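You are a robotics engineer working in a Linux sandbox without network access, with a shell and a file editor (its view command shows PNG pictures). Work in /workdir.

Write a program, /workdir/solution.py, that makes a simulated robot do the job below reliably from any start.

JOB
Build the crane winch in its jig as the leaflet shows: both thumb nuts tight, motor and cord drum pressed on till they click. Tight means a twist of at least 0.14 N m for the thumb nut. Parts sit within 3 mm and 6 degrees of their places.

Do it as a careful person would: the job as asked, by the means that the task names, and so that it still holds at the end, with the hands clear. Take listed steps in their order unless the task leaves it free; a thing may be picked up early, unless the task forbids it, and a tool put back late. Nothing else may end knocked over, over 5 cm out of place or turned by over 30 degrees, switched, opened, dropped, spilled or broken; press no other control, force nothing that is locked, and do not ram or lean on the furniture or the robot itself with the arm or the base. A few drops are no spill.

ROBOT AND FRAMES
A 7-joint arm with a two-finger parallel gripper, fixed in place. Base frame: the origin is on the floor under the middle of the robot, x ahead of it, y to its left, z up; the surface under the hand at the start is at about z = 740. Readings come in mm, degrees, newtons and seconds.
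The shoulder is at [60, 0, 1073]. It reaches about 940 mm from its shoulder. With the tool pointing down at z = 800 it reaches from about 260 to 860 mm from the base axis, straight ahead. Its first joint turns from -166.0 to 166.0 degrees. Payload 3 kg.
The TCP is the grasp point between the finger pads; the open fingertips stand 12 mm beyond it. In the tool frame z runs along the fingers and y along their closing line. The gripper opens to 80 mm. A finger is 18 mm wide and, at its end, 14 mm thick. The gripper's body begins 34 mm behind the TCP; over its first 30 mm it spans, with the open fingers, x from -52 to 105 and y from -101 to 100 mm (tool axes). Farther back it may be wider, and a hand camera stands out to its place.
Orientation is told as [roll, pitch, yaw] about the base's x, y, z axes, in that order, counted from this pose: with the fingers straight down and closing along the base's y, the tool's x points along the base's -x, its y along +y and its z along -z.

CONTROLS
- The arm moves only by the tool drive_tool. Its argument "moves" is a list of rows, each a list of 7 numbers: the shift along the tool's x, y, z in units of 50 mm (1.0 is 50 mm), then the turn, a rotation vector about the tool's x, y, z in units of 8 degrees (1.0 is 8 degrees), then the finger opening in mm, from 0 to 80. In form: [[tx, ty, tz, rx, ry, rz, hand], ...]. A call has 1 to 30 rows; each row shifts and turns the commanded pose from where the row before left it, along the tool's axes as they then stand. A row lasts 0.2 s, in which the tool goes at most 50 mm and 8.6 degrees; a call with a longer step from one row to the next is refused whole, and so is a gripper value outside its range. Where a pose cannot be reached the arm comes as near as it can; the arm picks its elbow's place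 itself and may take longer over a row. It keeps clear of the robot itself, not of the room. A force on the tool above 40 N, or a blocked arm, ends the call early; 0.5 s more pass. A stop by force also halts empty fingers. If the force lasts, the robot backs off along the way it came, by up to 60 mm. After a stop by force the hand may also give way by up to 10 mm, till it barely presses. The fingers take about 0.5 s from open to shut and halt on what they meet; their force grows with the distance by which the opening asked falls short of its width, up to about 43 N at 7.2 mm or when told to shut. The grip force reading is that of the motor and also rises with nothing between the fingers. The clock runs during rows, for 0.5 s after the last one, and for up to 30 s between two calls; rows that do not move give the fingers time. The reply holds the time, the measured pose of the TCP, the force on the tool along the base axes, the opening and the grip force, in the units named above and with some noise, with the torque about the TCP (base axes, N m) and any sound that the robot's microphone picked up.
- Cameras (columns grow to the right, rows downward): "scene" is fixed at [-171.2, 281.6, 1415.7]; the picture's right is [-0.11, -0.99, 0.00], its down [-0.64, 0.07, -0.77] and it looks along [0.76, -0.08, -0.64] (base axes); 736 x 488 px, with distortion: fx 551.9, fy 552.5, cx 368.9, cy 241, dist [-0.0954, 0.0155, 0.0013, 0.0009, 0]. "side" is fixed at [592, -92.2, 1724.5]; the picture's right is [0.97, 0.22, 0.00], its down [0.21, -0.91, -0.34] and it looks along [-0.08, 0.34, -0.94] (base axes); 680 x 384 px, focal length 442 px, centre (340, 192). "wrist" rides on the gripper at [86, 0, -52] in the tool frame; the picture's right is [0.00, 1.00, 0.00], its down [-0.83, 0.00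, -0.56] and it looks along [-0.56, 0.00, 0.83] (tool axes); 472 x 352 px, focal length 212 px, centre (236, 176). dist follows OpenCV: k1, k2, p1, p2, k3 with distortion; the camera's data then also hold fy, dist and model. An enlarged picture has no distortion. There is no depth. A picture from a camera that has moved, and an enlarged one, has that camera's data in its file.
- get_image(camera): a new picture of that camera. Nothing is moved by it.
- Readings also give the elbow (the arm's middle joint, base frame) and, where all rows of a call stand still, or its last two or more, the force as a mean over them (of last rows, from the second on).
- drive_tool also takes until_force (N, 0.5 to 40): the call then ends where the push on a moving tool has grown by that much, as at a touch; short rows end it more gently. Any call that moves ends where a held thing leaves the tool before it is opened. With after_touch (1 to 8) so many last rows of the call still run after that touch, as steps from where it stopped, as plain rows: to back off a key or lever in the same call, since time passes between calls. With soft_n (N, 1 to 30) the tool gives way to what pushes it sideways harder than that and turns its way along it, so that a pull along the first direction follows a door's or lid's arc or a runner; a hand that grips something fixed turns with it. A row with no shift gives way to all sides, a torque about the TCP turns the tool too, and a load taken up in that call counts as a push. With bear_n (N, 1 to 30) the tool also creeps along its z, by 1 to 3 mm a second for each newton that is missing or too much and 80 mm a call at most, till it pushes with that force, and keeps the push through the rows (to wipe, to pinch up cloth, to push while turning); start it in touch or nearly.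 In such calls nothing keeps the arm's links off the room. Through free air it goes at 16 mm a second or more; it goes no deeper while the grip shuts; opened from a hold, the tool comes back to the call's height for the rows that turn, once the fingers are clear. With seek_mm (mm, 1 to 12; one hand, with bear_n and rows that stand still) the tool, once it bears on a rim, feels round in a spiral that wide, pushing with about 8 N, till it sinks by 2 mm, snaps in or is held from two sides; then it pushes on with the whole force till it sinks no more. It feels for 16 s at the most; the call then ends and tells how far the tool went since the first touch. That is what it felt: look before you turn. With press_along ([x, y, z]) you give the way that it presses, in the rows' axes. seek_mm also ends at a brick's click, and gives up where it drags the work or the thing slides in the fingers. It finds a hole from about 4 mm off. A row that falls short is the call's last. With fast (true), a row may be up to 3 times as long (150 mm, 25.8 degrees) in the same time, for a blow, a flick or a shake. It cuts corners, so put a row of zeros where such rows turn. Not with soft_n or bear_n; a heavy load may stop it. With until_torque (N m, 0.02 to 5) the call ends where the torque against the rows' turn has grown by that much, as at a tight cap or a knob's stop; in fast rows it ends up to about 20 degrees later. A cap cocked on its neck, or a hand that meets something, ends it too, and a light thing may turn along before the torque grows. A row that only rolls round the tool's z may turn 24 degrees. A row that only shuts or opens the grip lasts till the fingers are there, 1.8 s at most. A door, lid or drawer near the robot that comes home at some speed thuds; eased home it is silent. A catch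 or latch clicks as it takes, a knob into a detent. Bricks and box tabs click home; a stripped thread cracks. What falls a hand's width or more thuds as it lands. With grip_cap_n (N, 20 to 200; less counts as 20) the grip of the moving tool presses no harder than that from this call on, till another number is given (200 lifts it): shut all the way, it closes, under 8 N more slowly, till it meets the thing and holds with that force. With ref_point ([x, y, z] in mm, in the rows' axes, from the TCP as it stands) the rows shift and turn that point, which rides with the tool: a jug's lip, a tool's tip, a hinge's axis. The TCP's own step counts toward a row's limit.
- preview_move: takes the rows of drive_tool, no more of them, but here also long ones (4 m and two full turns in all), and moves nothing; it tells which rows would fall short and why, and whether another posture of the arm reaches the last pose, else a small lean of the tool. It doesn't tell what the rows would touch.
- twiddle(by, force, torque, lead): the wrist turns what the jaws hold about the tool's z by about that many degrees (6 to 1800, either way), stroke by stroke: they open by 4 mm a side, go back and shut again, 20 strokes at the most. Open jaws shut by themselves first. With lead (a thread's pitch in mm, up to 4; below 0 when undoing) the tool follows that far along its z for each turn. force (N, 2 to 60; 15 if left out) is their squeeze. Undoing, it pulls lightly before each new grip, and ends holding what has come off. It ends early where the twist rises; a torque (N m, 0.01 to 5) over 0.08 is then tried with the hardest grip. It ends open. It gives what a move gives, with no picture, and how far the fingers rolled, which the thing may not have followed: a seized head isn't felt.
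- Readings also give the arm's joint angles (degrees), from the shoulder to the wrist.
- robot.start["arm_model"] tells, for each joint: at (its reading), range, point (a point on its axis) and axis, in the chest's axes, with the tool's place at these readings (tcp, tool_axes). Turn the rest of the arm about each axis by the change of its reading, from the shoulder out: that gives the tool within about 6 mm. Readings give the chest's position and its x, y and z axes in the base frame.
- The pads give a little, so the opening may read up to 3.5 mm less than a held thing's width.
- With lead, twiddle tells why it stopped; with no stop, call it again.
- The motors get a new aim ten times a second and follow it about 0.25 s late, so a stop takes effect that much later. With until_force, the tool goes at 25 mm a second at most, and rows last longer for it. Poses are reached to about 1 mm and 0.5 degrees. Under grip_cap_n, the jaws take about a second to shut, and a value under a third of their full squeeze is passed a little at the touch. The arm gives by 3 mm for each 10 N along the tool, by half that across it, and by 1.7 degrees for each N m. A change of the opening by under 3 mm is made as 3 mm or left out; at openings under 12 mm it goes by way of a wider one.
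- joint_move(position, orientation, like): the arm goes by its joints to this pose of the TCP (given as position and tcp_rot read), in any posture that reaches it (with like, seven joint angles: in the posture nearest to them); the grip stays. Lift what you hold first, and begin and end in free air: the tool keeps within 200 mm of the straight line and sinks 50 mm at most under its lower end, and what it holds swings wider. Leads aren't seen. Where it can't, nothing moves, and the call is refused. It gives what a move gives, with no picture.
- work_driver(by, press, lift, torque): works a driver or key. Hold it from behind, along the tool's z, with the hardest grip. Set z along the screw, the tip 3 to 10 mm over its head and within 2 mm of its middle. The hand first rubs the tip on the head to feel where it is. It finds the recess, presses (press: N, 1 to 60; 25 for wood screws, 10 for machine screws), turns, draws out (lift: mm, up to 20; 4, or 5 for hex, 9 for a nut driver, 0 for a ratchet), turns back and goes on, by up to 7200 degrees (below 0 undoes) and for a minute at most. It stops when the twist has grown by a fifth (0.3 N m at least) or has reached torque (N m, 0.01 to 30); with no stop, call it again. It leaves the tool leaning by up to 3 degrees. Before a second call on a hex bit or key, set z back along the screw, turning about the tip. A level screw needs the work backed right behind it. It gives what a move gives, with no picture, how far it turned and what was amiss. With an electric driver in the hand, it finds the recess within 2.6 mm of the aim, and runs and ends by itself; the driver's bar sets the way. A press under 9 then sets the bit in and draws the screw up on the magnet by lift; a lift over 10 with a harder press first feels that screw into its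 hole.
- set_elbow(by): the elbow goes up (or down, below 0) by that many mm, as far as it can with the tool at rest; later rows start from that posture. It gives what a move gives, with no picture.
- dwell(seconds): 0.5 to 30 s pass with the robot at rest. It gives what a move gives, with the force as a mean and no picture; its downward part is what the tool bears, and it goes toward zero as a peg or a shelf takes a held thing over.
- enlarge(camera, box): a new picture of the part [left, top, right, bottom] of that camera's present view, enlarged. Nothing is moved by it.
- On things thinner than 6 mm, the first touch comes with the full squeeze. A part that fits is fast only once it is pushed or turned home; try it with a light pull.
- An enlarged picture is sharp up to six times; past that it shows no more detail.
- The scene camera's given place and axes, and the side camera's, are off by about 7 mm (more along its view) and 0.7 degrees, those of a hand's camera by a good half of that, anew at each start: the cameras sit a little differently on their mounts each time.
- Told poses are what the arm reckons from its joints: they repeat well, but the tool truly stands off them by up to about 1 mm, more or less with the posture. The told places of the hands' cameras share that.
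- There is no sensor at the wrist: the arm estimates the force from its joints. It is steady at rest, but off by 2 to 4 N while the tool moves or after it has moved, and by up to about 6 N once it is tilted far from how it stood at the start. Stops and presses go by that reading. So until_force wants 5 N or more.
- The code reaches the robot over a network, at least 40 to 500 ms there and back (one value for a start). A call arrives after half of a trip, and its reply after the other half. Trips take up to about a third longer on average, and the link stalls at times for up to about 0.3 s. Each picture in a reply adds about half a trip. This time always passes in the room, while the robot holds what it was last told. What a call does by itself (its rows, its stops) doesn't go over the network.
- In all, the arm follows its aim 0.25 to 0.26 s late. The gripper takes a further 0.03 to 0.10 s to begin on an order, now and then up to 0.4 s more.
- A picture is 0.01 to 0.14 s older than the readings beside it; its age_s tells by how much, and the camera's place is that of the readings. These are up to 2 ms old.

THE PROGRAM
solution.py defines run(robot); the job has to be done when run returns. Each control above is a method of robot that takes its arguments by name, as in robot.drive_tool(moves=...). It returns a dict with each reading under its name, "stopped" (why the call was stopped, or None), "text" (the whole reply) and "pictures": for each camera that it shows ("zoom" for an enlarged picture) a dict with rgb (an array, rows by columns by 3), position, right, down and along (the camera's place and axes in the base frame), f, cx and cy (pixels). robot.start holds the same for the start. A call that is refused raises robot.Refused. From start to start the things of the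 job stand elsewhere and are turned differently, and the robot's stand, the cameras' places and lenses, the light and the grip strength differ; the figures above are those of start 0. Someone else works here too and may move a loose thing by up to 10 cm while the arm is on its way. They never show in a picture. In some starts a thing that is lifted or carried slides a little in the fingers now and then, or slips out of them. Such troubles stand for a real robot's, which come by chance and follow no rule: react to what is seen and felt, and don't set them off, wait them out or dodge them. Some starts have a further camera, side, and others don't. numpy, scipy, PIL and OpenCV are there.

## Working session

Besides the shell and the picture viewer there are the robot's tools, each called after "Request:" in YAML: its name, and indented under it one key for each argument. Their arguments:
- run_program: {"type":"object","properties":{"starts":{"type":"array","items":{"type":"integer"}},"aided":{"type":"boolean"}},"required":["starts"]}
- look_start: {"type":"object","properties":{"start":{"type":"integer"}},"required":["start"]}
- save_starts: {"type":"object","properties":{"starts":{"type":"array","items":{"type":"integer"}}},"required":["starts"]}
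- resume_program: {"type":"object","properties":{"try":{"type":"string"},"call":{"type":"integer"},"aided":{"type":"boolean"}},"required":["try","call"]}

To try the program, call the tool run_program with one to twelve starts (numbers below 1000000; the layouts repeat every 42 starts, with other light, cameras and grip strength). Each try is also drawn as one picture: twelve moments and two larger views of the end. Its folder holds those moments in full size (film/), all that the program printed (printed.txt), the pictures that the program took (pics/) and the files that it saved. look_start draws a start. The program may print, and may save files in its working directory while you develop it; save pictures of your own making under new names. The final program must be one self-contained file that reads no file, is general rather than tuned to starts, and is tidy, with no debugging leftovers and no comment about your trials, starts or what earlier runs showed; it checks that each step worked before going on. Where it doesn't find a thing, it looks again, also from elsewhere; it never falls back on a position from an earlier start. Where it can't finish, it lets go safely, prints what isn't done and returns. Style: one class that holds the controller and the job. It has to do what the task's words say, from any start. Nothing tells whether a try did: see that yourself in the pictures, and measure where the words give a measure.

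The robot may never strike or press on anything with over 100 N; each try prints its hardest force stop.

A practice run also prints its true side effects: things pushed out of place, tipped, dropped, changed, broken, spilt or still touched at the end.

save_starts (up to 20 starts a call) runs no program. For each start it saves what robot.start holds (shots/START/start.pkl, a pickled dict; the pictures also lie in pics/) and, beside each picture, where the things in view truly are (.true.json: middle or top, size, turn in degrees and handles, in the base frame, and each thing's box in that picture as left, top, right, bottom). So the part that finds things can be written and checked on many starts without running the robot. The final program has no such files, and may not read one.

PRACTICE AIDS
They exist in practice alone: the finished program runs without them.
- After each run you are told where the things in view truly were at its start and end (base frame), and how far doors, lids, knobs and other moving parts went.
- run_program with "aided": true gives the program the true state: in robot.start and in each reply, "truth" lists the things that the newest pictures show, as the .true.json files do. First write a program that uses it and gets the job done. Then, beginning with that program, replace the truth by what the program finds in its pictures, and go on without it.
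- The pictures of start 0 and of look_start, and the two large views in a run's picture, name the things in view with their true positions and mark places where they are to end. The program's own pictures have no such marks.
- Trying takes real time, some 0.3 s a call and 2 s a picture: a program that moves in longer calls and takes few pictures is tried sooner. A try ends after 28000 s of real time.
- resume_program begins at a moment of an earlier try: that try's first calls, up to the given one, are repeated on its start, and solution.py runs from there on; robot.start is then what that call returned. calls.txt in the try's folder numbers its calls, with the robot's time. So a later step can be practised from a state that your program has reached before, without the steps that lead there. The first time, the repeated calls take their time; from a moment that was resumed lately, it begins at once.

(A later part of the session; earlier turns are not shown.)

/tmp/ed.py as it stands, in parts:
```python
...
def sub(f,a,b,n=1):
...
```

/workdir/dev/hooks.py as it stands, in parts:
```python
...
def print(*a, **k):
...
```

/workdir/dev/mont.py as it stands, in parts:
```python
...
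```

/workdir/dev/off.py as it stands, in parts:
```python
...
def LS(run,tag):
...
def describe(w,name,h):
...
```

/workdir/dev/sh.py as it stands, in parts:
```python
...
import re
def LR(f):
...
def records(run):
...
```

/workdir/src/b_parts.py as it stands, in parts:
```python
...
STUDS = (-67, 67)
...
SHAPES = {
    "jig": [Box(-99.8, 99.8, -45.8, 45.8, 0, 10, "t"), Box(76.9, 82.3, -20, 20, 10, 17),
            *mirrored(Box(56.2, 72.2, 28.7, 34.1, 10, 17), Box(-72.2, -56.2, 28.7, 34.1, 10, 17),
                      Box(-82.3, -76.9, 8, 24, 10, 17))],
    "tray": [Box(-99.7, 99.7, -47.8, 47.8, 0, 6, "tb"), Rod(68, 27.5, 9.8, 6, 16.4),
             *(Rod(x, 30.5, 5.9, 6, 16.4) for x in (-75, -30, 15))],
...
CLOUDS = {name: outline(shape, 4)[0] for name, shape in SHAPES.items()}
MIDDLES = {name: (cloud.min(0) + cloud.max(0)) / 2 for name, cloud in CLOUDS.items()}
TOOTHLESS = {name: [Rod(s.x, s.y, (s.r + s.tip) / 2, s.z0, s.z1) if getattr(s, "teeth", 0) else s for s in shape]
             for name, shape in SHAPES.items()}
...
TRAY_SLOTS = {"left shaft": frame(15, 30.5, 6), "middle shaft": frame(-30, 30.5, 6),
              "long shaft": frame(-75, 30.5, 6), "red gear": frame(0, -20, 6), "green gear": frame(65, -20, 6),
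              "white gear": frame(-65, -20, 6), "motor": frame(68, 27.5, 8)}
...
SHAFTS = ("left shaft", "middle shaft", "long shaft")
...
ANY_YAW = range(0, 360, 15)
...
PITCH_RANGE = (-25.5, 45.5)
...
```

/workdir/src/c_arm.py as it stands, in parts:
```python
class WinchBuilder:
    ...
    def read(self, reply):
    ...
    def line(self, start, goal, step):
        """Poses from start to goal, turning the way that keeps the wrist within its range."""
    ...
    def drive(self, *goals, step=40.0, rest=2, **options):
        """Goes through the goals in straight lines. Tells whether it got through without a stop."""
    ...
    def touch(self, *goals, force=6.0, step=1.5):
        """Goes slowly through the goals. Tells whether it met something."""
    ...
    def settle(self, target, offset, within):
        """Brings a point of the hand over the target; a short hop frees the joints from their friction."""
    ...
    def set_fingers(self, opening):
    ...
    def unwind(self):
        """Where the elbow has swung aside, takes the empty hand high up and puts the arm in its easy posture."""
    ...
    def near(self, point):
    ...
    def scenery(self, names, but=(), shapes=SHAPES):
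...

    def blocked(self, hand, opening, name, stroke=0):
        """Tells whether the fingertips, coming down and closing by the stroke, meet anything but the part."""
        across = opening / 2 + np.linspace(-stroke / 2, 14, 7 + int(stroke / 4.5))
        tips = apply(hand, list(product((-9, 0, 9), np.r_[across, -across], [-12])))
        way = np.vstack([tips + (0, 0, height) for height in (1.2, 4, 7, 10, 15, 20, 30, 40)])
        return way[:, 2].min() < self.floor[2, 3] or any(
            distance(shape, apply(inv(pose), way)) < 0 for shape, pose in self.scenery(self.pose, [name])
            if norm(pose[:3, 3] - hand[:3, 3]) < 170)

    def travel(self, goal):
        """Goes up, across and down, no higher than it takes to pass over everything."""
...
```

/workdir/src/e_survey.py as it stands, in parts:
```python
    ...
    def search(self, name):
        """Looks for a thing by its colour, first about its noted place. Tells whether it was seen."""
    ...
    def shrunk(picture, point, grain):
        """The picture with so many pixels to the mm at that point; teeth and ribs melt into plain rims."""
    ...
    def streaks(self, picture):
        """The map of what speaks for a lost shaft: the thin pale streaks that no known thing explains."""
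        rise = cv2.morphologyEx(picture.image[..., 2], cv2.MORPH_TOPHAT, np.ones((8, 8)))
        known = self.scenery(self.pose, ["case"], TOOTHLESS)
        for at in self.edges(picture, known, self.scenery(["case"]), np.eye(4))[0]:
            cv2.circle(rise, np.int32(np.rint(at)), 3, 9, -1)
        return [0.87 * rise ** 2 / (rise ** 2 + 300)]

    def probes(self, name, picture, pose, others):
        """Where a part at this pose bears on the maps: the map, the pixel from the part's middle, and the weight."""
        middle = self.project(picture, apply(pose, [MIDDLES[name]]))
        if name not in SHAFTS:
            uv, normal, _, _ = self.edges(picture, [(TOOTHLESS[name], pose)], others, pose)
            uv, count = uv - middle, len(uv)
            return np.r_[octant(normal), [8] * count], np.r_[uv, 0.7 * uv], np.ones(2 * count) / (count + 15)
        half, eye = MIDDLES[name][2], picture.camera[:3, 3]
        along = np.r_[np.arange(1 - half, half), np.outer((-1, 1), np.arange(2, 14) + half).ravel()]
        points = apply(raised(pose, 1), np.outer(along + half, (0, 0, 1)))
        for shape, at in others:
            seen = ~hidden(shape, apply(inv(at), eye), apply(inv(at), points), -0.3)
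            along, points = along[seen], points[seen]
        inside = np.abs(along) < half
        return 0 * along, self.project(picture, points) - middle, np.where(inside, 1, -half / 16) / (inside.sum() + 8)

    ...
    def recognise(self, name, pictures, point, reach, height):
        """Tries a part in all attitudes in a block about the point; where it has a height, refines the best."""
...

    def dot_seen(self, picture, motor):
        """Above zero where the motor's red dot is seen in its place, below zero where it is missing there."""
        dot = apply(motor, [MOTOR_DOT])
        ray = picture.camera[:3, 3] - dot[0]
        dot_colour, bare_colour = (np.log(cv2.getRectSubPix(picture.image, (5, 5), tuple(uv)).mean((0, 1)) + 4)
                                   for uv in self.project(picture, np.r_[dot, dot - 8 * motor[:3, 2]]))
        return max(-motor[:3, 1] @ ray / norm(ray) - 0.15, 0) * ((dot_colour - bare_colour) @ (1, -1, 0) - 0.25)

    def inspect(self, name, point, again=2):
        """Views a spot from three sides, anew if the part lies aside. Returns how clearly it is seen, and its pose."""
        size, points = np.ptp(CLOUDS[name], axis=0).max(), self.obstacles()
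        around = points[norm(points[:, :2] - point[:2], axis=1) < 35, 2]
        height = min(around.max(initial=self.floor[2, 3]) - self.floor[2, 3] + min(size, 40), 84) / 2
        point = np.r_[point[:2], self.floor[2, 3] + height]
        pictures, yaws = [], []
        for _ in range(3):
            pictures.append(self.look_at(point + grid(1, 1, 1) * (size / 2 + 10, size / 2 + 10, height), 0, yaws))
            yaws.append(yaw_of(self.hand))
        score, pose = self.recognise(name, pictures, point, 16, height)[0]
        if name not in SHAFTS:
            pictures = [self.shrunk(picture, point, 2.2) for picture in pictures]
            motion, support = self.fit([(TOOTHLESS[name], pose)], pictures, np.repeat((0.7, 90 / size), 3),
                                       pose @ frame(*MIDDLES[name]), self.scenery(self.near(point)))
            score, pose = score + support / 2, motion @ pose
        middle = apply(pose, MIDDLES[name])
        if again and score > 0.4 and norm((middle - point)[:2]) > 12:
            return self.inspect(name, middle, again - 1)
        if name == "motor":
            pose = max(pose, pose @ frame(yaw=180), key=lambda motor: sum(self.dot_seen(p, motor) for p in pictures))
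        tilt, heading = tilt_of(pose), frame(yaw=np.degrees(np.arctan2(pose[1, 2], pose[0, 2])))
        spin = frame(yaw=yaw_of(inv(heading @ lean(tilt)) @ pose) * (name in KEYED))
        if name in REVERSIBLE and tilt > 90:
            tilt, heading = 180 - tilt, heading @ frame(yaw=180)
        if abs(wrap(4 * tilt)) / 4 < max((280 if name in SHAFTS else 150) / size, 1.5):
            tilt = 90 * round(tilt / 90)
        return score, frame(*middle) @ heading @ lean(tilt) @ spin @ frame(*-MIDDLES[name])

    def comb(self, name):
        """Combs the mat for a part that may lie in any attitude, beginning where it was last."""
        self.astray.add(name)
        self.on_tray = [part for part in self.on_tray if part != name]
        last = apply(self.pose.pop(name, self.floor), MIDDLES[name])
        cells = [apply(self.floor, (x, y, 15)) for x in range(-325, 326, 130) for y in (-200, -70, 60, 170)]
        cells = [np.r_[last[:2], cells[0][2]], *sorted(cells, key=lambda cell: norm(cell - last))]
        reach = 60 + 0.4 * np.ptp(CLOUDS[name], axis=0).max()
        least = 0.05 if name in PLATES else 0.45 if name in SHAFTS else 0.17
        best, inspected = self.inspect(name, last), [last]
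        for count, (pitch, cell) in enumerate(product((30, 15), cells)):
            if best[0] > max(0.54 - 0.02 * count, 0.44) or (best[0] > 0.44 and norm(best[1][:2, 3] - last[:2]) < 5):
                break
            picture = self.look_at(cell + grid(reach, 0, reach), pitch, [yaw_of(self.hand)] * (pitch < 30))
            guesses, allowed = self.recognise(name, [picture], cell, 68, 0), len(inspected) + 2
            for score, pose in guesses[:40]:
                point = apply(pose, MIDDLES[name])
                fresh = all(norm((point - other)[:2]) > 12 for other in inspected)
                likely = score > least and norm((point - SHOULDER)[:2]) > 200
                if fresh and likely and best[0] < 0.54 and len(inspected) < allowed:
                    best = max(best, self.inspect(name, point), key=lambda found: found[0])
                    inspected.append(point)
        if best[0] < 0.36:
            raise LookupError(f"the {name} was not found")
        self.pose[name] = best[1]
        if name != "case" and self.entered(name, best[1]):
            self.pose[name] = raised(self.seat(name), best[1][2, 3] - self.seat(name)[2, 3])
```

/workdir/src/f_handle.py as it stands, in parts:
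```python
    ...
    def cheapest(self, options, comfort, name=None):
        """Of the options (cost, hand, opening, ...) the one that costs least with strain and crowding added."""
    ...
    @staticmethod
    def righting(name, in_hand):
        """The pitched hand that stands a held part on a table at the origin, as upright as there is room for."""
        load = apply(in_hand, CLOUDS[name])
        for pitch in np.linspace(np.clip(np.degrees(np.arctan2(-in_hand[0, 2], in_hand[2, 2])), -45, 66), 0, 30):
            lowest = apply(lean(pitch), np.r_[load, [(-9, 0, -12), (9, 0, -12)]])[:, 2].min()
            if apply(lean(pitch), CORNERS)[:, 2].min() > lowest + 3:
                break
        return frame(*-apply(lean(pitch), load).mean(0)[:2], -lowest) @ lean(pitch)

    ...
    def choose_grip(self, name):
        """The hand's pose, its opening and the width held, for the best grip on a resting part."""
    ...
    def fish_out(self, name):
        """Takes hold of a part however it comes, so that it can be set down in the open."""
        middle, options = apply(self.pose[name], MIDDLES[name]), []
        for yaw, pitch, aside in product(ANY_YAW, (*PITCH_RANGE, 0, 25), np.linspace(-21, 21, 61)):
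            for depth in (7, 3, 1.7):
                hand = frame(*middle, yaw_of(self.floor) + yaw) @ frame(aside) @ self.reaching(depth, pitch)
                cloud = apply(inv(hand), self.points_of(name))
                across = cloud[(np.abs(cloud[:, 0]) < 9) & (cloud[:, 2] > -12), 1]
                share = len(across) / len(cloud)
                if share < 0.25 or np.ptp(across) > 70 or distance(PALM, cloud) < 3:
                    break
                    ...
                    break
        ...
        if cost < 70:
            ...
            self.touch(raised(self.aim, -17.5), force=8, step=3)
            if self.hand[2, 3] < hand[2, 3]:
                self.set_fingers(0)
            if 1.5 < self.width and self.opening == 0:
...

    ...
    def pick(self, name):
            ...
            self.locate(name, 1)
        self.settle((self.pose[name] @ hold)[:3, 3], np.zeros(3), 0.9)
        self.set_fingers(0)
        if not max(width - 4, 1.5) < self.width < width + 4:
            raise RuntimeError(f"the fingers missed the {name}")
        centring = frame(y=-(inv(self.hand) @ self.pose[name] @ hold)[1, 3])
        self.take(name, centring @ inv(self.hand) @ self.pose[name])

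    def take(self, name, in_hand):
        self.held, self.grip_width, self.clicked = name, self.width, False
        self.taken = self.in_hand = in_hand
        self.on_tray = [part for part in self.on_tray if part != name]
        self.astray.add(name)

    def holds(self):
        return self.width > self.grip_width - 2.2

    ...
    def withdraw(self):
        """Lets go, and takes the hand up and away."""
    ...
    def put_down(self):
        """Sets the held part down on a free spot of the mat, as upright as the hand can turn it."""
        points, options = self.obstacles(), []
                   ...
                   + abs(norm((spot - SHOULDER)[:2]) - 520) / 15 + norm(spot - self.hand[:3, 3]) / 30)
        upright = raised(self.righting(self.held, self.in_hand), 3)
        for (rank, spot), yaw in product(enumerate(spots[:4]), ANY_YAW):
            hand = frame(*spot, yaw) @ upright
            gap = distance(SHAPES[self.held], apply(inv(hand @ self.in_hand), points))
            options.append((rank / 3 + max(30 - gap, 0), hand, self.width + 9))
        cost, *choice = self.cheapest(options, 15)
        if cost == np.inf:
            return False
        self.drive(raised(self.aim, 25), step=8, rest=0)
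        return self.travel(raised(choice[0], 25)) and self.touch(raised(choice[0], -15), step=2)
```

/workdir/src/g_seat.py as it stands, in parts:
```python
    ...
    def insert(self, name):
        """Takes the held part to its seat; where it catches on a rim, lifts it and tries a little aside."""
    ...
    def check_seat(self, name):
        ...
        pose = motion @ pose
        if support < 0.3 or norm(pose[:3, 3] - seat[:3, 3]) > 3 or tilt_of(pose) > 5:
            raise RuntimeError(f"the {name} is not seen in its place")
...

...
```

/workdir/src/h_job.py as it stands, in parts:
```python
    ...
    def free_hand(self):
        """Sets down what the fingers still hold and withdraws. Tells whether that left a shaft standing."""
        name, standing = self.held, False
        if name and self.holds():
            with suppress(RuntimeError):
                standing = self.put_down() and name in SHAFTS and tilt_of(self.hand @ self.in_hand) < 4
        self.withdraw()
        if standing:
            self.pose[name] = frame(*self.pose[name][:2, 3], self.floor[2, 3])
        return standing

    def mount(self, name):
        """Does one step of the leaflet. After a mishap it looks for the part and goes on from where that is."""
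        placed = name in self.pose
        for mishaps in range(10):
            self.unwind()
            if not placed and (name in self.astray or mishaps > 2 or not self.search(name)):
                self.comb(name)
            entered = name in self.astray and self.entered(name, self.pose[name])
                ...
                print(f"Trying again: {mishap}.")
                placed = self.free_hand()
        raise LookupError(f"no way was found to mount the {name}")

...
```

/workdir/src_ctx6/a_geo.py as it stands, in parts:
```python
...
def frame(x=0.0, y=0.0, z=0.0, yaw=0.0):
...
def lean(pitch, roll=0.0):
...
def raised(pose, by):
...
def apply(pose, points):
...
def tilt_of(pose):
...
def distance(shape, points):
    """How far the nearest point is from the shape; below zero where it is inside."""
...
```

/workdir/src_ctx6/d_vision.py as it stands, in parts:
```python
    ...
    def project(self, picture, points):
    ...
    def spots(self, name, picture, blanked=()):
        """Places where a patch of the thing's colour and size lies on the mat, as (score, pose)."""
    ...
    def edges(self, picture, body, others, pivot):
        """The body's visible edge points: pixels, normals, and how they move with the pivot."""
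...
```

```bash
cd /workdir && cat dev/ed.py dev/sh3.py && cp -r src src_ctx7 && python - <<'PY'
import sys; sys.path.insert(0,'dev')
from ed import sub
# studs do not count as streaks
sub('src/e_survey.py','''        known = self.scenery(self.pose, ["case"], TOOTHLESS)
        for at in''','''        known = [*self.scenery(self.pose, ["case"], TOOTHLESS), (SHAPES["case"][-3::2], self.pose["case"])]
        for at in''')
sub('src/e_survey.py','''    def dot_seen(self''','''    def standing(self, name, pictures, point):
        """A standing shaft mirrors what is round it and makes no streak, so it is sought by its edges."""
        seat, slot = self.seat(name), self.pose["tray"] @ TRAY_SLOTS[name]
        for pose, slack in ((seat, 1), (raised(seat, 8.6), 2), (slot, 1), (frame(*point[:2], self.floor[2, 3]), 4)):
            if norm(pose[:2, 3] - point[:2]) < 30:
                motion, support = self.fit([(SHAPES[name], pose)], pictures, (slack, slack, 0.7, 1.5, 1.5, 0), pose,
                                           self.scenery(self.near(point)))
                if support > 0.45:
                    yield support, motion @ pose

    def bedded(self, middle):
        """The middle of a lying shaft, set on the surface that is just under it."""
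        for point in middle - np.outer(np.arange(-1, 4, 0.2), (0, 0, 1)):
            if point[2] < self.floor[2, 3] or self.solid([point]):
                return point + (0, 0, 2.1)
        return middle

    def dot_seen(self''')
sub('src/e_survey.py','''        if name not in SHAFTS:
            pictures = [self.shrunk(picture, point, 2.2) for picture in pictures]''','''        if name in SHAFTS:
            score, pose = max([(score, pose), *self.standing(name, pictures, point)], key=lambda found: found[0])
        else:
            pictures = [self.shrunk(picture, point, 2.2) for picture in pictures]''')
sub('src/e_survey.py','''            tilt = 90 * round(tilt / 90)
        return''','''            tilt = 90 * round(tilt / 90)
        if name in SHAFTS and tilt == 90:
            middle = self.bedded(middle)
        return''')
sub('src/e_survey.py','''        if best[0] < 0.36:''','''        if best[0] < (0.44 if name in SHAFTS else 0.36):''')
sub('src/c_arm.py','''    def blocked(self, hand''','''    def solid(self, points, *but):
        """Tells whether any of the points, which lie close together, is inside a thing."""
        return any(distance(shape, apply(inv(pose), points)) < 0 for shape, pose in self.scenery(self.pose, but)
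                   if norm(pose[:3, 3] - points[0]) < 200)

    def blocked(self, hand''')
sub('src/c_arm.py','''        return way[:, 2].min() < self.floor[2, 3] or any(
            distance(shape, apply(inv(pose), way)) < 0 for shape, pose in self.scenery(self.pose, [name])
            if norm(pose[:3, 3] - hand[:3, 3]) < 170)''','''        return way[:, 2].min() < self.floor[2, 3] or self.solid(way, name)''')
PY
cat > dev/sh4.py <<'PY'
exec(open('/workdir/dev/sh.py').read())
for run in sys.argv[1:]:
  n=0
  for s,k,kind,pt,tr,f in records(run):
    if kind!='3d': continue
    if s in('4','5') and k>150 and k not in (171,201,262,274): continue
    w,d=LR(f); w.width=80
    if 'case' not in w.pose: continue
    name=d['name']; point,reach,height=d['args']
    sc,pose=w.recognise(name,d['pictures'],point,reach,height)[0]
    _f=w.fit; sup=[]
    def fit(*a):
        o=_f(*a); sup.append(round(o[1],2)); return o
    w.fit=fit
    st=list(w.standing(name,d['pictures'],point))
    m=apply(pose,MIDDLES[name])
    print(s,k,pt,f'streak {sc:.2f}',np.round(apply(inv(w.floor),m),1),f'{tilt_of(pose):.0f}','bed',round(w.bedded(m)[2]-w.floor[2,3],1),'stand',sup,'true',tr)
PY
python dev/sh4.py 035 2>&1 | cut -c1-170
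```

```text
import re
def sub(f,a,b,n=1):
    s=open(f).read(); assert s.count(a)>=1,(f,a); 
    if n==1: assert s.count(a)==1,(f,a,s.count(a))
    open(f,'w').write(s.replace(a,b))
exec(open('/workdir/dev/off.py').read())
# feasibility of grips for lying shafts
run=sys.argv[1]; rng=np.random.default_rng(int(sys.argv[3]))
class Stop(Exception): pass
for k in range(int(sys.argv[2])):
    name=SHAFTS[k%3]
    w=LS(run,['case','left_shaft','middle_shaft'][k%3]); w.on_tray=[p for p in w.on_tray if p!=name]; w.astray.add(name)
    while True:
        if sys.argv[4]=='case':
            wall=rng.random()<.5
            p=w.pose['case']@(frame(rng.uniform(-55,55),23.2*rng.choice([-1,1]),5.2,0) if wall else frame(rng.uniform(-60,60),rng.uniform(-22,22),5.2,rng.uniform(0,360)))
        else: p=w.floor@frame(rng.uniform(-50,330),rng.uniform(-150,130),2,rng.uniform(0,360))
        p=p@lean(90)@frame(*-MIDDLES[name]); pts=apply(p,CLOUDS[name])
        if all(distance(s,apply(inv(q),pts))>-.1 for s,q in w.scenery(w.pose,[name])): break
    w.pose[name]=p; t=time.time()
    def travel(h): raise Stop(describe(w,name,h))
    w.travel=travel
    try:
        h,o,wd=w.choose_grip(name); c,sp=w.choose_seating(name,inv(h)@w.pose[name],4)
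        r=describe(w,name,h)+f' seat cost {c:.0f}'
    except Stop as e: r='FISH '+str(e)+f' open {w.opening:.0f}'
    except RuntimeError as e: r='NONE'
    P=inv(w.floor)@p
    print(name[:4],np.round(apply(P,MIDDLES[name])[:2]).astype(int),round(np.degrees(np.arctan2(P[1,2],P[0,2]))%180),'|',r[r.find(']')+1:] if 'FISH' not in r else 'FISH'+r[r.find(']')+1:],f'{time.time()-t:.1f}s')
0 79 [45. 25. 42.] streak 0.32 [51.1  5.9 67.3] 20 bed 67.3 stand [0.34] true (array([65.8, 74.2,  2.2]), 90.0)
0 87 [58. 65. 26.] streak 0.62 [64.4 73.8  0.8] 92 bed 2.1 stand [0.15] true (array([65.8, 74.2,  2.2]), 90.0)
1 58 [259. -11.  38.] streak 0.26 [275.5 -18.5  44.5] 80 bed 44.5 stand [0.26] true (array([305.7, -24.4,   7.7]), 90.0)
1 66 [305. -24.  38.] streak 0.68 [304.9 -24.4   8.2] 89 bed 7.7 stand [0.23, 0.28] true (array([305.7, -24.4,   7.7]), 90.0)
1 86 [ 140. -149.   18.] streak 0.66 [ 138.9 -149.4    1.5] 90 bed 2.0 stand [0.23] true (array([ 139. , -149.7,    1.7]), 90.0)
1 103 [ 142. -150.   18.] streak 0.66 [ 125.1 -150.1    2.2] 90 bed 2.1 stand [0.08] true (array([ 125. , -149.8,    1.7]), 90.0)
1 111 [ 125. -150.   18.] streak 0.66 [ 124.5 -150.8    1.5] 89 bed 2.0 stand [0.25] true (array([ 125. , -149.8,    1.7]), 90.0)
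1 130 [ 140. -151.   18.] streak 0.66 [ 126.  -137.9    2.2] 90 bed 2.1 stand [0.16] true (array([ 126.9, -137.8,    1.7]), 90.0)
1 136 [ 126. -138.   18.] streak 0.66 [ 126.6 -138.6    2.2] 90 bed 2.1 stand [0.13] true (array([ 126.9, -137.8,    1.7]), 90.0)
1 150 [ 126. -138.   18.] streak 0.00 [ 137.3 -140.6   30.2] 30 bed 30.2 stand [0.02] true (array([180.8, -77.6,   1.7]), 90.0)
1 158 [179. -80.  30.] streak 0.60 [181.2 -77.8   0.7] 92 bed 2.0 stand [0.19] true (array([180.8, -77.6,   1.7]), 90.0)
1 175 [ 141. -149.   18.] streak 0.66 [ 140.6 -147.5    1.5] 90 bed 2.0 stand [0.15] true (array([ 142. , -147.7,    1.7]), 90.0)
1 194 [ 141. -150.   18.] streak 0.65 [ 125.3 -137.     0.8] 88 bed 1.9 stand [0.18] true (array([ 142. , -147.7,    1.7]), 90.0)
1 200 [ 125. -137.   18.] streak 0.67 [ 125.3 -137.     2.2] 90 bed 2.1 stand [0.11] true (array([ 142. , -147.7,    1.7]), 90.0)
1 217 [ 106. -119.   18.] streak 0.65 [  86.8 -117.7    0.8] 89 bed 1.9 stand [0.12] true (array([  87.9, -117.9,    1.7]), 90.0)
1 225 [  87. -118.   18.] streak 0.66 [  87.5 -118.4    1.5] 91 bed 2.0 stand [0.25] true (array([  87.9, -117.9,    1.7]), 90.0)
10 60 [-19.   0.  29.] streak 0.64 [-19.2 -14.7  14.6] 89 bed 15.7 stand [0.28, 0.24, 0.24] true (array([-20. , -14.5,  14.3]), 90.0)
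10 66 [-19. -14.  29.] streak 0.64 [-19.7 -15.2  14.6] 94 bed 15.5 stand [0.23, 0.3, 0.31] true (array([-20. , -14.5,  14.3]), 90.0)
10 83 [ -70. -120.   18.] streak 0.67 [ -72.  -109.6    1.5] 89 bed 2.0 stand [0.12] true (array([ -71. , -109.2,    1.3]), 90.0)
12 58 [37. 12. 42.] streak 0.35 [37.4  0.3 72.7] 73 bed 72.7 stand [0.28] true (array([95. , 23.4, 11.8]), 90.0)
12 66 [97. 23. 42.] streak 0.56 [96.6 23.8 12.7] 87 bed 12.4 stand [0.31] true (array([95. , 23.4, 11.8]), 90.0)
12 84 [ 245. -149.   18.] streak 0.67 [ 233.  -133.8    2.2] 90 bed 2.1 stand [0.21] true (array([ 233.5, -133.2,    1.8]), 90.0)
12 92 [ 233. -134.   18.] streak 0.66 [ 233.6 -133.8    2.2] 90 bed 2.1 stand [0.12] true (array([ 233.5, -133.2,    1.8]), 90.0)
12 137 [ 5.  0. 42.] streak 0.65 [-16.7 -13.8  14.3] 96 bed 15.6 stand [0.27, 0.37, 0.3] true (array([-16.9, -14. ,  14.8]), 90.0)
12 143 [-17. -14.  42.] streak 0.62 [-16.1 -13.8  15.6] 83 bed 15.5 stand [0.33, 0.33, 0.31] true (array([-16.9, -14. ,  14.8]), 90.0)
12 150 [-16. -13.  42.] streak 0.63 [-16.7 -13.8  14.3] 84 bed 15.6 stand [0.22, 0.37, 0.29] true (array([-16.9, -14. ,  14.8]), 90.0)
12 157 [-16. -13.  42.] streak 0.63 [-16.7 -13.8  14.3] 87 bed 15.6 stand [0.19, 0.29, 0.37] true (array([-16.9, -14. ,  14.8]), 90.0)
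12 164 [-16. -14.  42.] streak 0.64 [-16.1 -13.8  14.9] 84 bed 15.6 stand [0.23, 0.32, 0.33] true (array([-16.9, -14. ,  14.8]), 90.0)
12 181 [  -0. -119.   18.] streak 0.66 [  -2.8 -115.8    2.2] 89 bed 2.1 stand [0.22] true (array([  -3.5, -115.9,    1.8]), 90.0)
13 58 [77.  4. 42.] streak 0.28 [67.9  1.9 37.3] 23 bed 40.4 stand [0.31] true (array([117.3,  -7. ,   1.2]), 90.0)
13 66 [114.  -6.  26.] streak 0.66 [115.9  -6.7   1.4] 91 bed 2.1 stand [0.23] true (array([117.3,  -7. ,   1.2]), 90.0)
13 82 [ 104. -119.   18.] streak 0.66 [ 101.3 -119.8    1.5] 91 bed 2.0 stand [0.25] true (array([ 102.2, -119.4,    1.2]), 90.0)
13 101 [ 105. -120.   18.] streak 0.65 [ 102.3 -110.6    1.5] 92 bed 2.0 stand [0.17] true (array([ 103.6, -109.5,    1.2]), 90.0)
16 77 [ 5.  1. 42.] streak 0.32 [ 1.5  1.1 69.6] 90 bed 69.6 stand [0.26, 0.28, 0.24] true (array([-10.9,  91.6,   2. ]), 90.0)
16 85 [-7. 84. 28.] streak 0.64 [-11.3  91.1   2.2] 87 bed 2.1 stand [0.09] true (array([-10.9,  91.6,   2. ]), 90.0)
16 101 [ -36. -149.   18.] streak 0.67 [ -36.7 -149.     1.5] 90 bed 2.0 stand [0.07] true (array([ -37. , -149.5,    2. ]), 90.0)
17 102 [29.  0. 42.] streak 0.71 [35.  10.8 14. ] 91 bed 15.5 stand [0.28, 0.29, 0.37] true (array([35. , 10.7, 14. ]), 90.0)
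17 119 [-210.  -60.   20.] streak 0.69 [-208.6  -63.2    1.3] 90 bed 2.0 stand [0.18] true (array([-207.7,  -63. ,    1. ]), 90.0)
4 78 [ 4. -0. 42.] streak 0.43 [ 4.1  0.5 32.5] 6 bed 32.5 stand [0.73, 0.45, 0.44] true (array([ 5.6, -0.5, 29.8]), 0.0)
4 86 [74. -3. 42.] streak 0.27 [65.9 -4.1 42. ] 12 bed 44.9 stand [0.29] true (array([ 5.6, -0.5, 29.8]), 0.0)
4 92 [-81.  -2.  42.] streak 0.27 [-66.1   2.3  42.7] 20 bed 44.6 stand [0.31] true (array([ 5.6, -0.5, 29.8]), 0.0)
4 100 [ 64. -14.  42.] streak 0.19 [66.1 -1.8 40. ] 5 bed 43.1 stand [0.3] true (array([ 5.6, -0.5, 29.8]), 0.0)
4 108 [94. 44. 29.] streak 0.32 [93.2 36.3 11.8] 37 bed 12.1 stand [0.27] true (array([ 5.6, -0.5, 29.8]), 0.0)
4 116 [-63. -10.  42.] streak 0.22 [-63.9  -1.8  41.3] 14 bed 44.4 stand [0.27] true (array([ 5.6, -0.5, 29.8]), 0.0)
4 122 [-97.  43.  29.] streak 0.32 [-95.3  38.5  13.6] 27 bed 11.9 stand [0.14] true (array([ 5.6, -0.5, 29.8]), 0.0)
4 130 [71. 11. 42.] streak 0.44 [66.3 -1.2 50. ] 21 bed 53.1 stand [0.0] true (array([ 5.6, -0.5, 29.8]), 0.0)
4 136 [ 95. -36.  29.] streak 0.30 [ 90.6 -41.9  13.1] 28 bed 12.0 stand [0.3] true (array([ 5.6, -0.5, 29.8]), 0.0)
4 145 [-65.  11.  42.] streak 0.43 [-66.   -0.7  40.7] 6 bed 43.8 stand [0.37] true (array([ 5.6, -0.5, 29.8]), 0.0)
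4 262 [58.  1. 42.] streak 0.44 [67.9 -3.7 54. ] 22 bed 54.0 stand [0.12] true (array([ 5.6, -0.5, 29.8]), 0.0)
4 274 [-67. -23.  42.] streak 0.27 [-64.6   0.7  41.3] 14 bed 44.4 stand [0.31] true (array([ 5.6, -0.5, 29.8]), 0.0)
5 57 [74.  5. 42.] streak 0.40 [67.4 -2.2 52.7] 27 bed 55.8 stand [0.0] true (array([114.2,   2.2,   6.4]), 72.0)
5 65 [107.   4.  29.] streak 0.56 [114.1   2.2   6.5] 69 bed 6.5 stand [0.18] true (array([114.2,   2.2,   6.4]), 72.0)
5 171 [-22.   4.  29.] streak 0.34 [-21.    3.1  46.2] 37 bed 46.2 stand [0.43, 0.25, 0.29] true (array([-23. ,   4.8,  29.4]), 9.0)
5 201 [-70.  10.  42.] streak 0.45 [-66.5  -0.7  38.7] 10 bed 41.8 stand [0.27] true (array([-23. ,   4.8,  29.4]), 9.0)
6 58 [93. 27. 42.] streak 0.26 [91.3 20.9 46. ] 51 bed 46.0 stand [0.28] true (array([119.7,  12.8,   1.7]), 90.0)
6 66 [118.  12.  26.] streak 0.62 [119.6  11.5   1.4] 92 bed 2.1 stand [0.18] true (array([119.7,  12.8,   1.7]), 90.0)
6 81 [ 90. -68.  22.] streak 0.65 [ 96.1 -55.1   1.2] 89 bed 2.1 stand [0.13] true (array([ 96.5, -54.5,   1.7]), 90.0)
6 87 [ 96. -55.  29.] streak 0.65 [ 96.6 -55.6   0.8] 87 bed 2.1 stand [0.23] true (array([ 96.5, -54.5,   1.7]), 90.0)
6 102 [  70. -150.   18.] streak 0.66 [  71.  -149.1    0.2] 89 bed 2.1 stand [0.16] true (array([  70.5, -148.5,    1.7]), 90.0)
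6 111 [  71. -149.   18.] streak 0.65 [  71.5 -148.6    1.5] 91 bed 2.0 stand [0.07] true (array([  70.5, -148.5,    1.7]), 90.0)
6 125 [  72. -149.   18.] streak 0.05 [  75.8 -173.6   23.5] 74 bed 23.5 stand [0.02] true (array([  49.4, -205.2,    1.7]), 90.0)
6 133 [  49. -203.   18.] streak 0.66 [  49.9 -205.2    1.5] 89 bed 2.0 stand [0.16] true (array([  49.4, -205.2,    1.7]), 90.0)
7 75 [ 4.  0. 42.] streak 0.65 [ 3.3 10.1 13.6] 93 bed 15.1 stand [0.27, 0.32, 0.39] true (array([ 2.1,  8.7, 14.4]), 90.0)
7 82 [ 3. 10. 42.] streak 0.65 [ 2.6  9.5 13. ] 87 bed 15.3 stand [0.37, 0.32, 0.39] true (array([ 2.1,  8.7, 14.4]), 90.0)
7 89 [ 3.  9. 42.] streak 0.65 [ 2.6  9.5 12.3] 90 bed 15.2 stand [0.34, 0.34, 0.4] true (array([ 2.1,  8.7, 14.4]), 90.0)
7 96 [ 3.  9. 42.] streak 0.65 [ 3.3 10.1 13. ] 90 bed 15.3 stand [0.39, 0.3, 0.31] true (array([ 2.1,  8.7, 14.4]), 90.0)
7 103 [ 3. 10. 42.] streak 0.66 [ 2.6  9.5 13. ] 87 bed 15.3 stand [0.29, 0.34, 0.44] true (array([ 2.1,  8.7, 14.4]), 90.0)
7 110 [ 3.  9. 42.] streak 0.66 [ 2.6  9.5 13.6] 95 bed 15.1 stand [0.34, 0.28, 0.37] true (array([ 2.1,  8.7, 14.4]), 90.0)
7 117 [ 3.  9. 42.] streak 0.66 [ 2.6  9.5 13.6] 95 bed 15.1 stand [0.33, 0.32, 0.33] true (array([ 2.1,  8.7, 14.4]), 90.0)
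7 124 [ 3.  9. 42.] streak 0.66 [ 3.3  9.5 13. ] 86 bed 15.3 stand [0.39, 0.34, 0.32] true (array([ 2.1,  8.7, 14.4]), 90.0)
7 131 [ 3.  9. 42.] streak 0.66 [ 2.6  9.5 13. ] 87 bed 15.3 stand [0.25, 0.3, 0.42] true (array([ 2.1,  8.7, 14.4]), 90.0)
9 58 [127.  16.  22.] streak 0.31 [126.3  21.4  53.8] 38 bed 53.8 stand [0.1] true (array([157.5,  52.3,   1.5]), 90.0)
9 66 [156.  51.  30.] streak 0.65 [157.3  52.5   0.9] 90 bed 2.0 stand [0.22] true (array([157.5,  52.3,   1.5]), 90.0)
9 82 [ 140. -120.   18.] streak 0.67 [ 130.1 -120.     1.5] 90 bed 2.0 stand [0.18] true (array([ 130.2, -119.5,    1.5]), 90.0)
```

```bash
cd /workdir && python - <<'PY'
import sys; sys.path.insert(0,'dev')
from ed import sub
sub('src/e_survey.py','''        known = [*self.scenery(self.pose, ["case"], TOOTHLESS), (SHAPES["case"][-3::2], self.pose["case"])]
        for at in self.edges(picture, known, self.scenery(["case"]), np.eye(4))[0]:
            cv2.circle(rise, np.int32(np.rint(at)), 3, 9, -1)
''','''        known = self.scenery(self.pose, ["case"], TOOTHLESS)
        for at in self.edges(picture, known, self.scenery(["case"]), np.eye(4))[0]:
            cv2.circle(rise, np.int32(np.rint(at)), 3, 9, -1)
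        for x in STUDS:
            ends = self.project(picture, apply(self.pose["case"], [(x, 0, 33), (x, 0, 46)]))
            cv2.line(rise, *np.int32(np.rint(ends)), 9, 11)
''')
sub('src/e_survey.py','''            if norm(pose[:2, 3] - point[:2]) < 30:
                motion''','''            if norm(pose[:2, 3] - point[:2]) < 30 and (slack < 4 or not self.solid([pose[:3, 3] + (0, 0, 3)])):
                motion''')
sub('src/e_survey.py','''                if support > 0.45:
                    yield''','''                if support > 0.48:
                    yield''')
PY
python dev/sh4.py 035_start4 035_start5 035_start12 2>&1 | cut -c1-170
```

```text
4 78 [ 4. -0. 42.] streak 0.43 [ 4.1  0.5 32.5] 6 bed 32.5 stand [0.73, 0.45] true (array([ 5.6, -0.5, 29.8]), 0.0)
4 86 [74. -3. 42.] streak 0.26 [ 79.  -20.2  18.7] 28 bed 18.7 stand [] true (array([ 5.6, -0.5, 29.8]), 0.0)
4 92 [-81.  -2.  42.] streak 0.28 [-74.2 -10.4  18.7] 77 bed 21.8 stand [] true (array([ 5.6, -0.5, 29.8]), 0.0)
4 100 [ 64. -14.  42.] streak 0.33 [ 45.7 -11.5  75.3] 81 bed 75.3 stand [] true (array([ 5.6, -0.5, 29.8]), 0.0)
4 108 [94. 44. 29.] streak 0.32 [93.2 36.3 11.8] 37 bed 12.1 stand [] true (array([ 5.6, -0.5, 29.8]), 0.0)
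4 116 [-63. -10.  42.] streak 0.31 [-59.4 -27.2  22. ] 90 bed 24.9 stand [] true (array([ 5.6, -0.5, 29.8]), 0.0)
4 122 [-97.  43.  29.] streak 0.32 [-95.3  38.5  13.6] 27 bed 11.9 stand [] true (array([ 5.6, -0.5, 29.8]), 0.0)
4 130 [71. 11. 42.] streak 0.32 [51.2  0.8 71.3] 68 bed 71.3 stand [] true (array([ 5.6, -0.5, 29.8]), 0.0)
4 136 [ 95. -36.  29.] streak 0.30 [ 90.6 -41.9  13.1] 28 bed 12.0 stand [] true (array([ 5.6, -0.5, 29.8]), 0.0)
4 145 [-65.  11.  42.] streak 0.36 [-67.3  21.5  36. ] 27 bed 36.0 stand [] true (array([ 5.6, -0.5, 29.8]), 0.0)
4 262 [58.  1. 42.] streak 0.36 [48.6 -2.1 70.7] 71 bed 70.7 stand [] true (array([ 5.6, -0.5, 29.8]), 0.0)
4 274 [-67. -23.  42.] streak 0.33 [-72.7 -20.5  26.7] 28 bed 26.7 stand [] true (array([ 5.6, -0.5, 29.8]), 0.0)
5 57 [74.  5. 42.] streak 0.31 [49.   4.9 80. ] 86 bed 80.0 stand [] true (array([114.2,   2.2,   6.4]), 72.0)
5 65 [107.   4.  29.] streak 0.56 [114.1   2.2   6.5] 69 bed 6.5 stand [0.18] true (array([114.2,   2.2,   6.4]), 72.0)
5 171 [-22.   4.  29.] streak 0.34 [-21.    3.1  46.2] 37 bed 46.2 stand [0.43, 0.25] true (array([-23. ,   4.8,  29.4]), 9.0)
5 201 [-70.  10.  42.] streak 0.31 [-66.5  -3.5  42. ] 7 bed 44.1 stand [] true (array([-23. ,   4.8,  29.4]), 9.0)
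12 58 [37. 12. 42.] streak 0.36 [39.4  0.9 72. ] 42 bed 72.0 stand [] true (array([95. , 23.4, 11.8]), 90.0)
12 66 [97. 23. 42.] streak 0.56 [96.6 23.8 12.7] 87 bed 12.4 stand [] true (array([95. , 23.4, 11.8]), 90.0)
12 84 [ 245. -149.   18.] streak 0.67 [ 233.  -133.8    2.2] 90 bed 2.1 stand [0.21] true (array([ 233.5, -133.2,    1.8]), 90.0)
12 92 [ 233. -134.   18.] streak 0.66 [ 233.6 -133.8    2.2] 90 bed 2.1 stand [0.12] true (array([ 233.5, -133.2,    1.8]), 90.0)
12 137 [ 5.  0. 42.] streak 0.65 [-16.7 -13.8  14.3] 96 bed 15.6 stand [0.27, 0.37] true (array([-16.9, -14. ,  14.8]), 90.0)
12 143 [-17. -14.  42.] streak 0.62 [-16.1 -13.8  15.6] 83 bed 15.5 stand [0.33, 0.33] true (array([-16.9, -14. ,  14.8]), 90.0)
12 150 [-16. -13.  42.] streak 0.63 [-16.7 -13.8  14.3] 84 bed 15.6 stand [0.22, 0.37] true (array([-16.9, -14. ,  14.8]), 90.0)
12 157 [-16. -13.  42.] streak 0.63 [-16.7 -13.8  14.3] 87 bed 15.6 stand [0.19, 0.29] true (array([-16.9, -14. ,  14.8]), 90.0)
12 164 [-16. -14.  42.] streak 0.64 [-16.1 -13.8  14.9] 84 bed 15.6 stand [0.23, 0.32] true (array([-16.9, -14. ,  14.8]), 90.0)
12 181 [  -0. -119.   18.] streak 0.66 [  -2.8 -115.8    2.2] 89 bed 2.1 stand [0.22] true (array([  -3.5, -115.9,    1.8]), 90.0)
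```

```bash
cd /workdir && python - <<'PY'
import sys; sys.path.insert(0,'dev')
from ed import sub
f='src/f_handle.py'
sub(f,'''    def righting(name, in_hand):
        """The pitched hand that stands a held part on a table at the origin, as upright as there is room for."""
        load = apply(in_hand, CLOUDS[name])
        for pitch in np.linspace(np.clip(np.degrees(np.arctan2(-in_hand[0, 2], in_hand[2, 2])), -45, 66), 0, 30):''',
'''    def righting(name, in_hand, flat=False):
        """The pitched hand that sets a held part on a table at the origin, as upright or flat as there is room for."""
        load, slant = apply(in_hand, CLOUDS[name]), np.degrees(np.arctan2(-in_hand[0, 2], in_hand[2, 2]))
        for pitch in np.linspace(np.clip(slant - flat * np.copysign(90, slant), -45, 66), 0, 30):''')
sub(f,'''        """Sets the held part down on a free spot of the mat, as upright as the hand can turn it."""''',
'''        """Stands the held part on a free spot of the mat. A shaft that cannot be stood is laid in line with the arm."""''')
sub(f,'''        upright = raised(self.righting(self.held, self.in_hand), 3)
        for (rank, spot), yaw in product(enumerate(spots[:4]), ANY_YAW):
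            hand = frame(*spot, yaw) @ upright
            gap = distance(SHAPES[self.held], apply(inv(hand @ self.in_hand), points))
            options.append((rank / 3 + max(30 - gap, 0), hand, self.width + 9))
        cost, *choice = self.cheapest(options, 15)
        if cost == np.inf:
            return False
        self.drive(raised(self.aim, 25), step=8, rest=0)
        return self.travel(raised(choice[0], 25)) and self.touch(raised(choice[0], -15), step=2)
''','''        flat = self.held in SHAFTS and tilt_of(self.righting(self.held, self.in_hand) @ self.in_hand) > 3
        setting = raised(self.righting(self.held, self.in_hand, flat), 3)
        for (rank, spot), yaw in product(enumerate(spots[:4]), ANY_YAW):
            hand = frame(*spot, yaw) @ setting
            gap = distance(SHAPES[self.held], apply(inv(hand @ self.in_hand), points))
            crosswise = flat * abs(inv(self.floor) @ hand @ self.in_hand)[0, 2]
            options.append((rank / 3 + max(30 - gap, 0) + 20 * crosswise, hand, self.width + 9))
        cost, *choice = self.cheapest(options, 15)
        self.drive(raised(self.aim, 25), step=8, rest=0)
        if cost < np.inf and self.travel(raised(choice[0], 25)):
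            for force in (6, 9, 12):
                if self.hand[2, 3] > choice[0][2, 3] + 2:
                    self.touch(raised(choice[0], -15), force=force, step=2)
''')
sub(f,'''        self.settle((self.pose[name] @ hold)[:3, 3], np.zeros(3), 0.9)
        self.set_fingers(0)
        if not''','''        self.settle((self.pose[name] @ hold)[:3, 3], np.zeros(3), 0.9)
        self.pinch(name)
        if not''')
sub(f,'''        self.take(name, centring @ inv(self.hand) @ self.pose[name])
''','''        self.take(name, centring @ inv(self.hand) @ self.pose[name])
        if name in SHAFTS and 1 < tilt_of(self.pose[name]) % 90 < 89:
            raise RuntimeError(f"the {name} lies askew in the fingers")

    def pinch(self, name):
        """Shuts the fingers; for a lying shaft their tips first feel for what it lies on."""
        if name in SHAFTS and tilt_of(self.pose[name]) > 1:
            self.touch(raised(self.aim, -2.2), step=0.6)
        self.set_fingers(0)
''')
sub(f,'''            if self.hand[2, 3] < hand[2, 3]:
                self.set_fingers(0)''','''            if self.hand[2, 3] < hand[2, 3]:
                self.pinch(name)''')
f='src/h_job.py'
sub(f,'''        """Sets down what the fingers still hold and withdraws. Tells whether that left a shaft standing."""
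        name, standing = self.held, False
        if name and self.holds():
            with suppress(RuntimeError):
                standing = self.put_down() and name in SHAFTS and tilt_of(self.hand @ self.in_hand) < 4
        self.withdraw()
        if standing:
            self.pose[name] = frame(*self.pose[name][:2, 3], self.floor[2, 3])
        return standing
''','''        """Sets down what the fingers still hold and withdraws."""
        if self.held and self.holds():
            with suppress(RuntimeError):
                self.put_down()
        self.withdraw()
''')
sub(f,'''        placed = name in self.pose
        for mishaps in range(10):
            self.unwind()
            if not placed and (name in self.astray or mishaps > 2 or not self.search(name)):
                self.comb(name)''','''        for mishaps in range(16):
            self.unwind()
            unsure = mishaps or name not in self.pose
            if unsure and (name in self.astray or mishaps > 2 or not self.search(name)):
                self.comb(name)''')
sub(f,'''                placed = self.free_hand()''','''                self.free_hand()''')
sub('src/g_seat.py','''        if support < 0.3 or norm(pose[:3, 3] - seat[:3, 3]) > 3''','''        if support < 0.4 or norm(pose[:3, 3] - seat[:3, 3]) > 3''')
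PY
cat > dev/sh5.py <<'PY'
exec(open('/workdir/dev/off.py').read())
rng=np.random.default_rng(0)
class Stop(Exception): pass
for run in sorted(glob.glob('/workdir/runs/035*')):
  run=run.split('/')[-1]; out=[]
  for k in range(3):
    name=SHAFTS[0]; w=LS(run,'case'); w.on_tray=[p for p in w.on_tray if p!=name]; w.astray.add(name)
    w.hand=w.aim=w.floor@frame(rng.uniform(-50,300),rng.uniform(-100,50),40,rng.uniform(0,180)); w.held=name; w.width=3
    w.in_hand=inv(frame(0,0,17)@lean([45,0,-12][k]))@frame(0,0,2,[0,0,40][k])@lean([-90,-90,90][k])@frame(0,0,-28)
    got=[]; w.drive=lambda *a,**k:True; w.travel=lambda h:got.append(h)
    w.put_down(); h=raised(got[0],-28); w.held=None; w.pose[name]=frame(*rng.normal(0,3,2))@h@w.in_hand
    P=inv(w.floor)@w.pose[name]; t0=tilt_of(P)
    w.pose[name]=frame(*apply(w.pose[name],MIDDLES[name])[:2],w.floor[2,3]+2,np.degrees(np.arctan2(w.pose[name][1,2],w.pose[name][0,2]))+rng.normal(0,8))@lean(90)@frame(*-MIDDLES[name])
    hh,o,wd=w.choose_grip(name)
    out.append(f'{np.round(apply(P,MIDDLES[name])[:2]).astype(int)} t{t0:.0f} h{round(np.degrees(np.arctan2(P[1,2],P[0,2]))%180)} -> {-np.degrees(np.arcsin(hh[2,0])):.0f}')
  print(run,out)
PY
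python dev/sh5.py
```

```text
035_start0 ['[ 106 -121] t90 h90 -> -26', '[ 104 -124] t90 h90 -> -26', '[ 140 -153] t90 h85 -> -25']
035_start1 ['[ 107 -116] t90 h90 -> -26', '[ 106 -123] t90 h90 -> -26', '[ 139 -148] t90 h85 -> -25']
035_start10 ['[ -99 -120] t90 h90 -> -12', '[ -74 -118] t90 h90 -> -12', '[-178  -33] t90 h85 -> -26']
035_start12 ['[   2 -124] t90 h90 -> -12', '[ 244 -149] t90 h90 -> -26', '[ 238 -150] t90 h85 -> -25']
035_start13 ['[ 102 -115] t90 h90 -> -26', '[ 109 -115] t90 h90 -> -26', '[ 105 -117] t90 h85 -> -25']
035_start16 ['[   4 -148] t90 h90 -> 45', '[ -33 -154] t90 h90 -> 45', '[  -4 -150] t90 h85 -> 46']
035_start17 ['[-208  -60] t90 h90 -> -25', '[  65 -119] t90 h90 -> -12', '[  72 -118] t90 h85 -> -12']
035_start4 ['[  35 -119] t90 h90 -> -12', '[  33 -116] t90 h90 -> -12', '[  27 -122] t90 h85 -> -12']
035_start5 ['[ 141 -120] t90 h90 -> -12', '[-211    0] t90 h90 -> -26', '[ 176 -150] t90 h85 -> 46']
035_start6 ['[  69 -152] t90 h90 -> -26', '[  72 -145] t90 h90 -> -25', '[  72 -149] t90 h85 -> 46']
035_start7 ['[ 139 -153] t90 h90 -> -26', '[ 139 -146] t90 h90 -> -26', '[ 143 -150] t90 h85 -> -25']
035_start9 ['[ 173 -150] t90 h90 -> -26', '[ 143 -119] t90 h90 -> -26', '[-180    5] t90 h85 -> -26']
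```

```bash
cd /workdir && python - <<'PY'
import sys; sys.path.insert(0,'dev')
from ed import sub
f='src/f_handle.py'
sub(f,'''A shaft that cannot be stood is laid in line with the arm."""''','''If a shaft cannot be stood, lays it for a better grip."""''')
sub(f,'''            gap = distance(SHAPES[self.held], apply(inv(hand @ self.in_hand), points))
            crosswise = flat * abs(inv(self.floor) @ hand @ self.in_hand)[0, 2]
            options.append((rank / 3 + max(30 - gap, 0) + 20 * crosswise, hand, self.width + 9))
''','''            load = hand @ self.in_hand
            cost = rank / 3 + max(30 - distance(SHAPES[self.held], apply(inv(load), points)), 0)
            if flat:
                heading = np.degrees(np.arctan2(load[1, 2], load[0, 2]))
                regrips = [[(0, frame(*spot, heading + error + end) @ frame(-10, 0, 20) @ lean(PITCH_RANGE[0]), 16)
                            for end in (0, 180)] for error in (-15, 15)]
                cost += sum(min(self.cheapest(ends, 20)[0], 30) for ends in regrips)
            options.append((cost, hand, self.width + 9))
''')
PY
time python dev/sh5.py
```

```text
035_start0 ['[ 106 -121] t90 h165 -> -25', '[ 104 -124] t90 h120 -> -26', '[ 140 -153] t90 h145 -> -25']
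035_start1 ['[  72 -116] t90 h165 -> -25', '[  71 -123] t90 h165 -> -26', '[ 139 -148] t90 h115 -> -25']
035_start10 ['[ -64 -120] t90 h180 -> -26', '[ -74 -118] t90 h150 -> -26', '[ -73 -123] t90 h160 -> -25']
035_start12 ['[ 247 -154] t90 h150 -> -26', '[ 244 -149] t90 h165 -> -25', '[ 238 -150] t90 h130 -> -25']
035_start13 ['[ 102 -115] t90 h150 -> -26', '[ 109 -115] t90 h135 -> -25', '[ 105 -117] t90 h130 -> -25']
035_start16 ['[   4 -148] t90 h0 -> -25', '[ -33 -154] t90 h150 -> -26', '[  -4 -150] t90 h130 -> -25']
035_start17 ['[-208  -60] t90 h75 -> -25', '[  65 -149] t90 h150 -> -26', '[  72 -148] t90 h145 -> -25']
035_start4 ['[  70 -119] t90 h120 -> -26', '[ 173 -146] t90 h105 -> -26', '[ 167 -152] t90 h115 -> -25']
035_start5 ['[ 141 -120] t90 h120 -> -26', '[ 139 -120] t90 h165 -> -26', '[ 176 -150] t90 h160 -> -25']
035_start6 ['[  69 -152] t90 h150 -> -26', '[  72 -145] t90 h120 -> -26', '[  72 -149] t90 h145 -> -25']
035_start7 ['[ 139 -153] t90 h105 -> -26', '[ 139 -146] t90 h105 -> -25', '[ 143 -150] t90 h160 -> -25']
035_start9 ['[ 173 -150] t90 h120 -> -25', '[ 143 -119] t90 h165 -> -26', '[ 135 -115] t90 h130 -> -26']
real	1m48.485s
user	1m46.410s
sys	0m1.909s
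```

```bash
cd /workdir && cat > dev/sh6.py <<'PY'
exec(open('/workdir/dev/off.py').read())
class Stop(Exception): pass
for run,name in (('035_start7','middle shaft'),('035_start12','middle shaft'),('035_start10','left shaft'),('035_start17','long shaft')):
  for f in sorted(glob.glob(f'/workdir/runs/{run}/state_grip*.pkl'))[:6]:
    w=LS(run,f.split('state_')[1][:-4])
    if name not in w.astray or name in w.built: continue
    m=apply(w.pose[name],MIDDLES[name]); p0=w.pose[name]
    if m[2]-w.floor[2,3]<10 or tilt_of(p0)<5: continue
    w.pose[name]=frame(*(w.bedded(m)-m))@p0
    def travel(h): raise Stop(describe(w,name,raised(h,-42.5)))
    w.travel=travel; t=time.time()
    try:
        h,o,wd=w.choose_grip(name); r=describe(w,name,h)
    except Stop as e: r='FISH '+str(e)+f' open {w.opening:.0f}'
    except RuntimeError as e: r='NONE'
    print(run,np.round(apply(inv(w.floor),m),1),r,f'{time.time()-t:.0f}s')
PY
python dev/sh6.py
```

```text
035_start7 [ 2.6  9.5 13. ] FISH at [ 6.6 16.5 25.1] yaw 90 pitch -0 roll 0 wrist 18 in-hand tilt 90 open 30 16s
035_start7 [ 2.6  9.5 13.6] FISH at [ 6.7 16.5 25.7] yaw 90 pitch -0 roll 0 wrist 18 in-hand tilt 90 open 30 15s
035_start7 [ 2.6  9.5 13.6] FISH at [ 6.7 16.5 25.7] yaw 90 pitch -0 roll 0 wrist 18 in-hand tilt 90 open 30 15s
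035_start7 [ 3.3  9.5 13. ] FISH at [ 7.3 16.5 25.1] yaw 90 pitch -0 roll 0 wrist 18 in-hand tilt 90 open 30 14s
035_start7 [ 2.6  9.5 13. ] FISH at [ 6.7 16.5 25.1] yaw 90 pitch -0 roll 0 wrist 18 in-hand tilt 90 open 30 15s
035_start7 [ 3.3 10.1 13. ] FISH at [ 7.4 16.4 25.1] yaw 90 pitch -0 roll 0 wrist 18 in-hand tilt 90 open 30 15s
035_start12 [-16.1 -13.1  13.6] FISH at [-16.1 -15.2  25.7] yaw 90 pitch -0 roll 0 wrist 40 in-hand tilt 81 open 38 14s
035_start12 [-16.1 -13.1  12.9] FISH at [-16.1 -15.2  25. ] yaw 90 pitch -0 roll 0 wrist 40 in-hand tilt 90 open 39 14s
035_start12 [-16.1 -13.8  13.6] FISH at [-16.1 -15.2  25.7] yaw 90 pitch -0 roll 0 wrist 40 in-hand tilt 90 open 39 14s
035_start12 [-16.1 -13.1  14.3] FISH at [-16.1 -15.2  26.4] yaw 90 pitch -0 roll 0 wrist 40 in-hand tilt 90 open 39 14s
035_start10 [-19.7 -15.2  14.6] FISH at [-14.  -11.4  29.4] yaw 90 pitch 25 roll 0 wrist 23 in-hand tilt 77 open 25 14s
035_start17 [35.   9.9 14.7] FISH at [51.8  1.6 26.8] yaw 0 pitch -0 roll 0 wrist 117 in-hand tilt 90 open 17 10s
```

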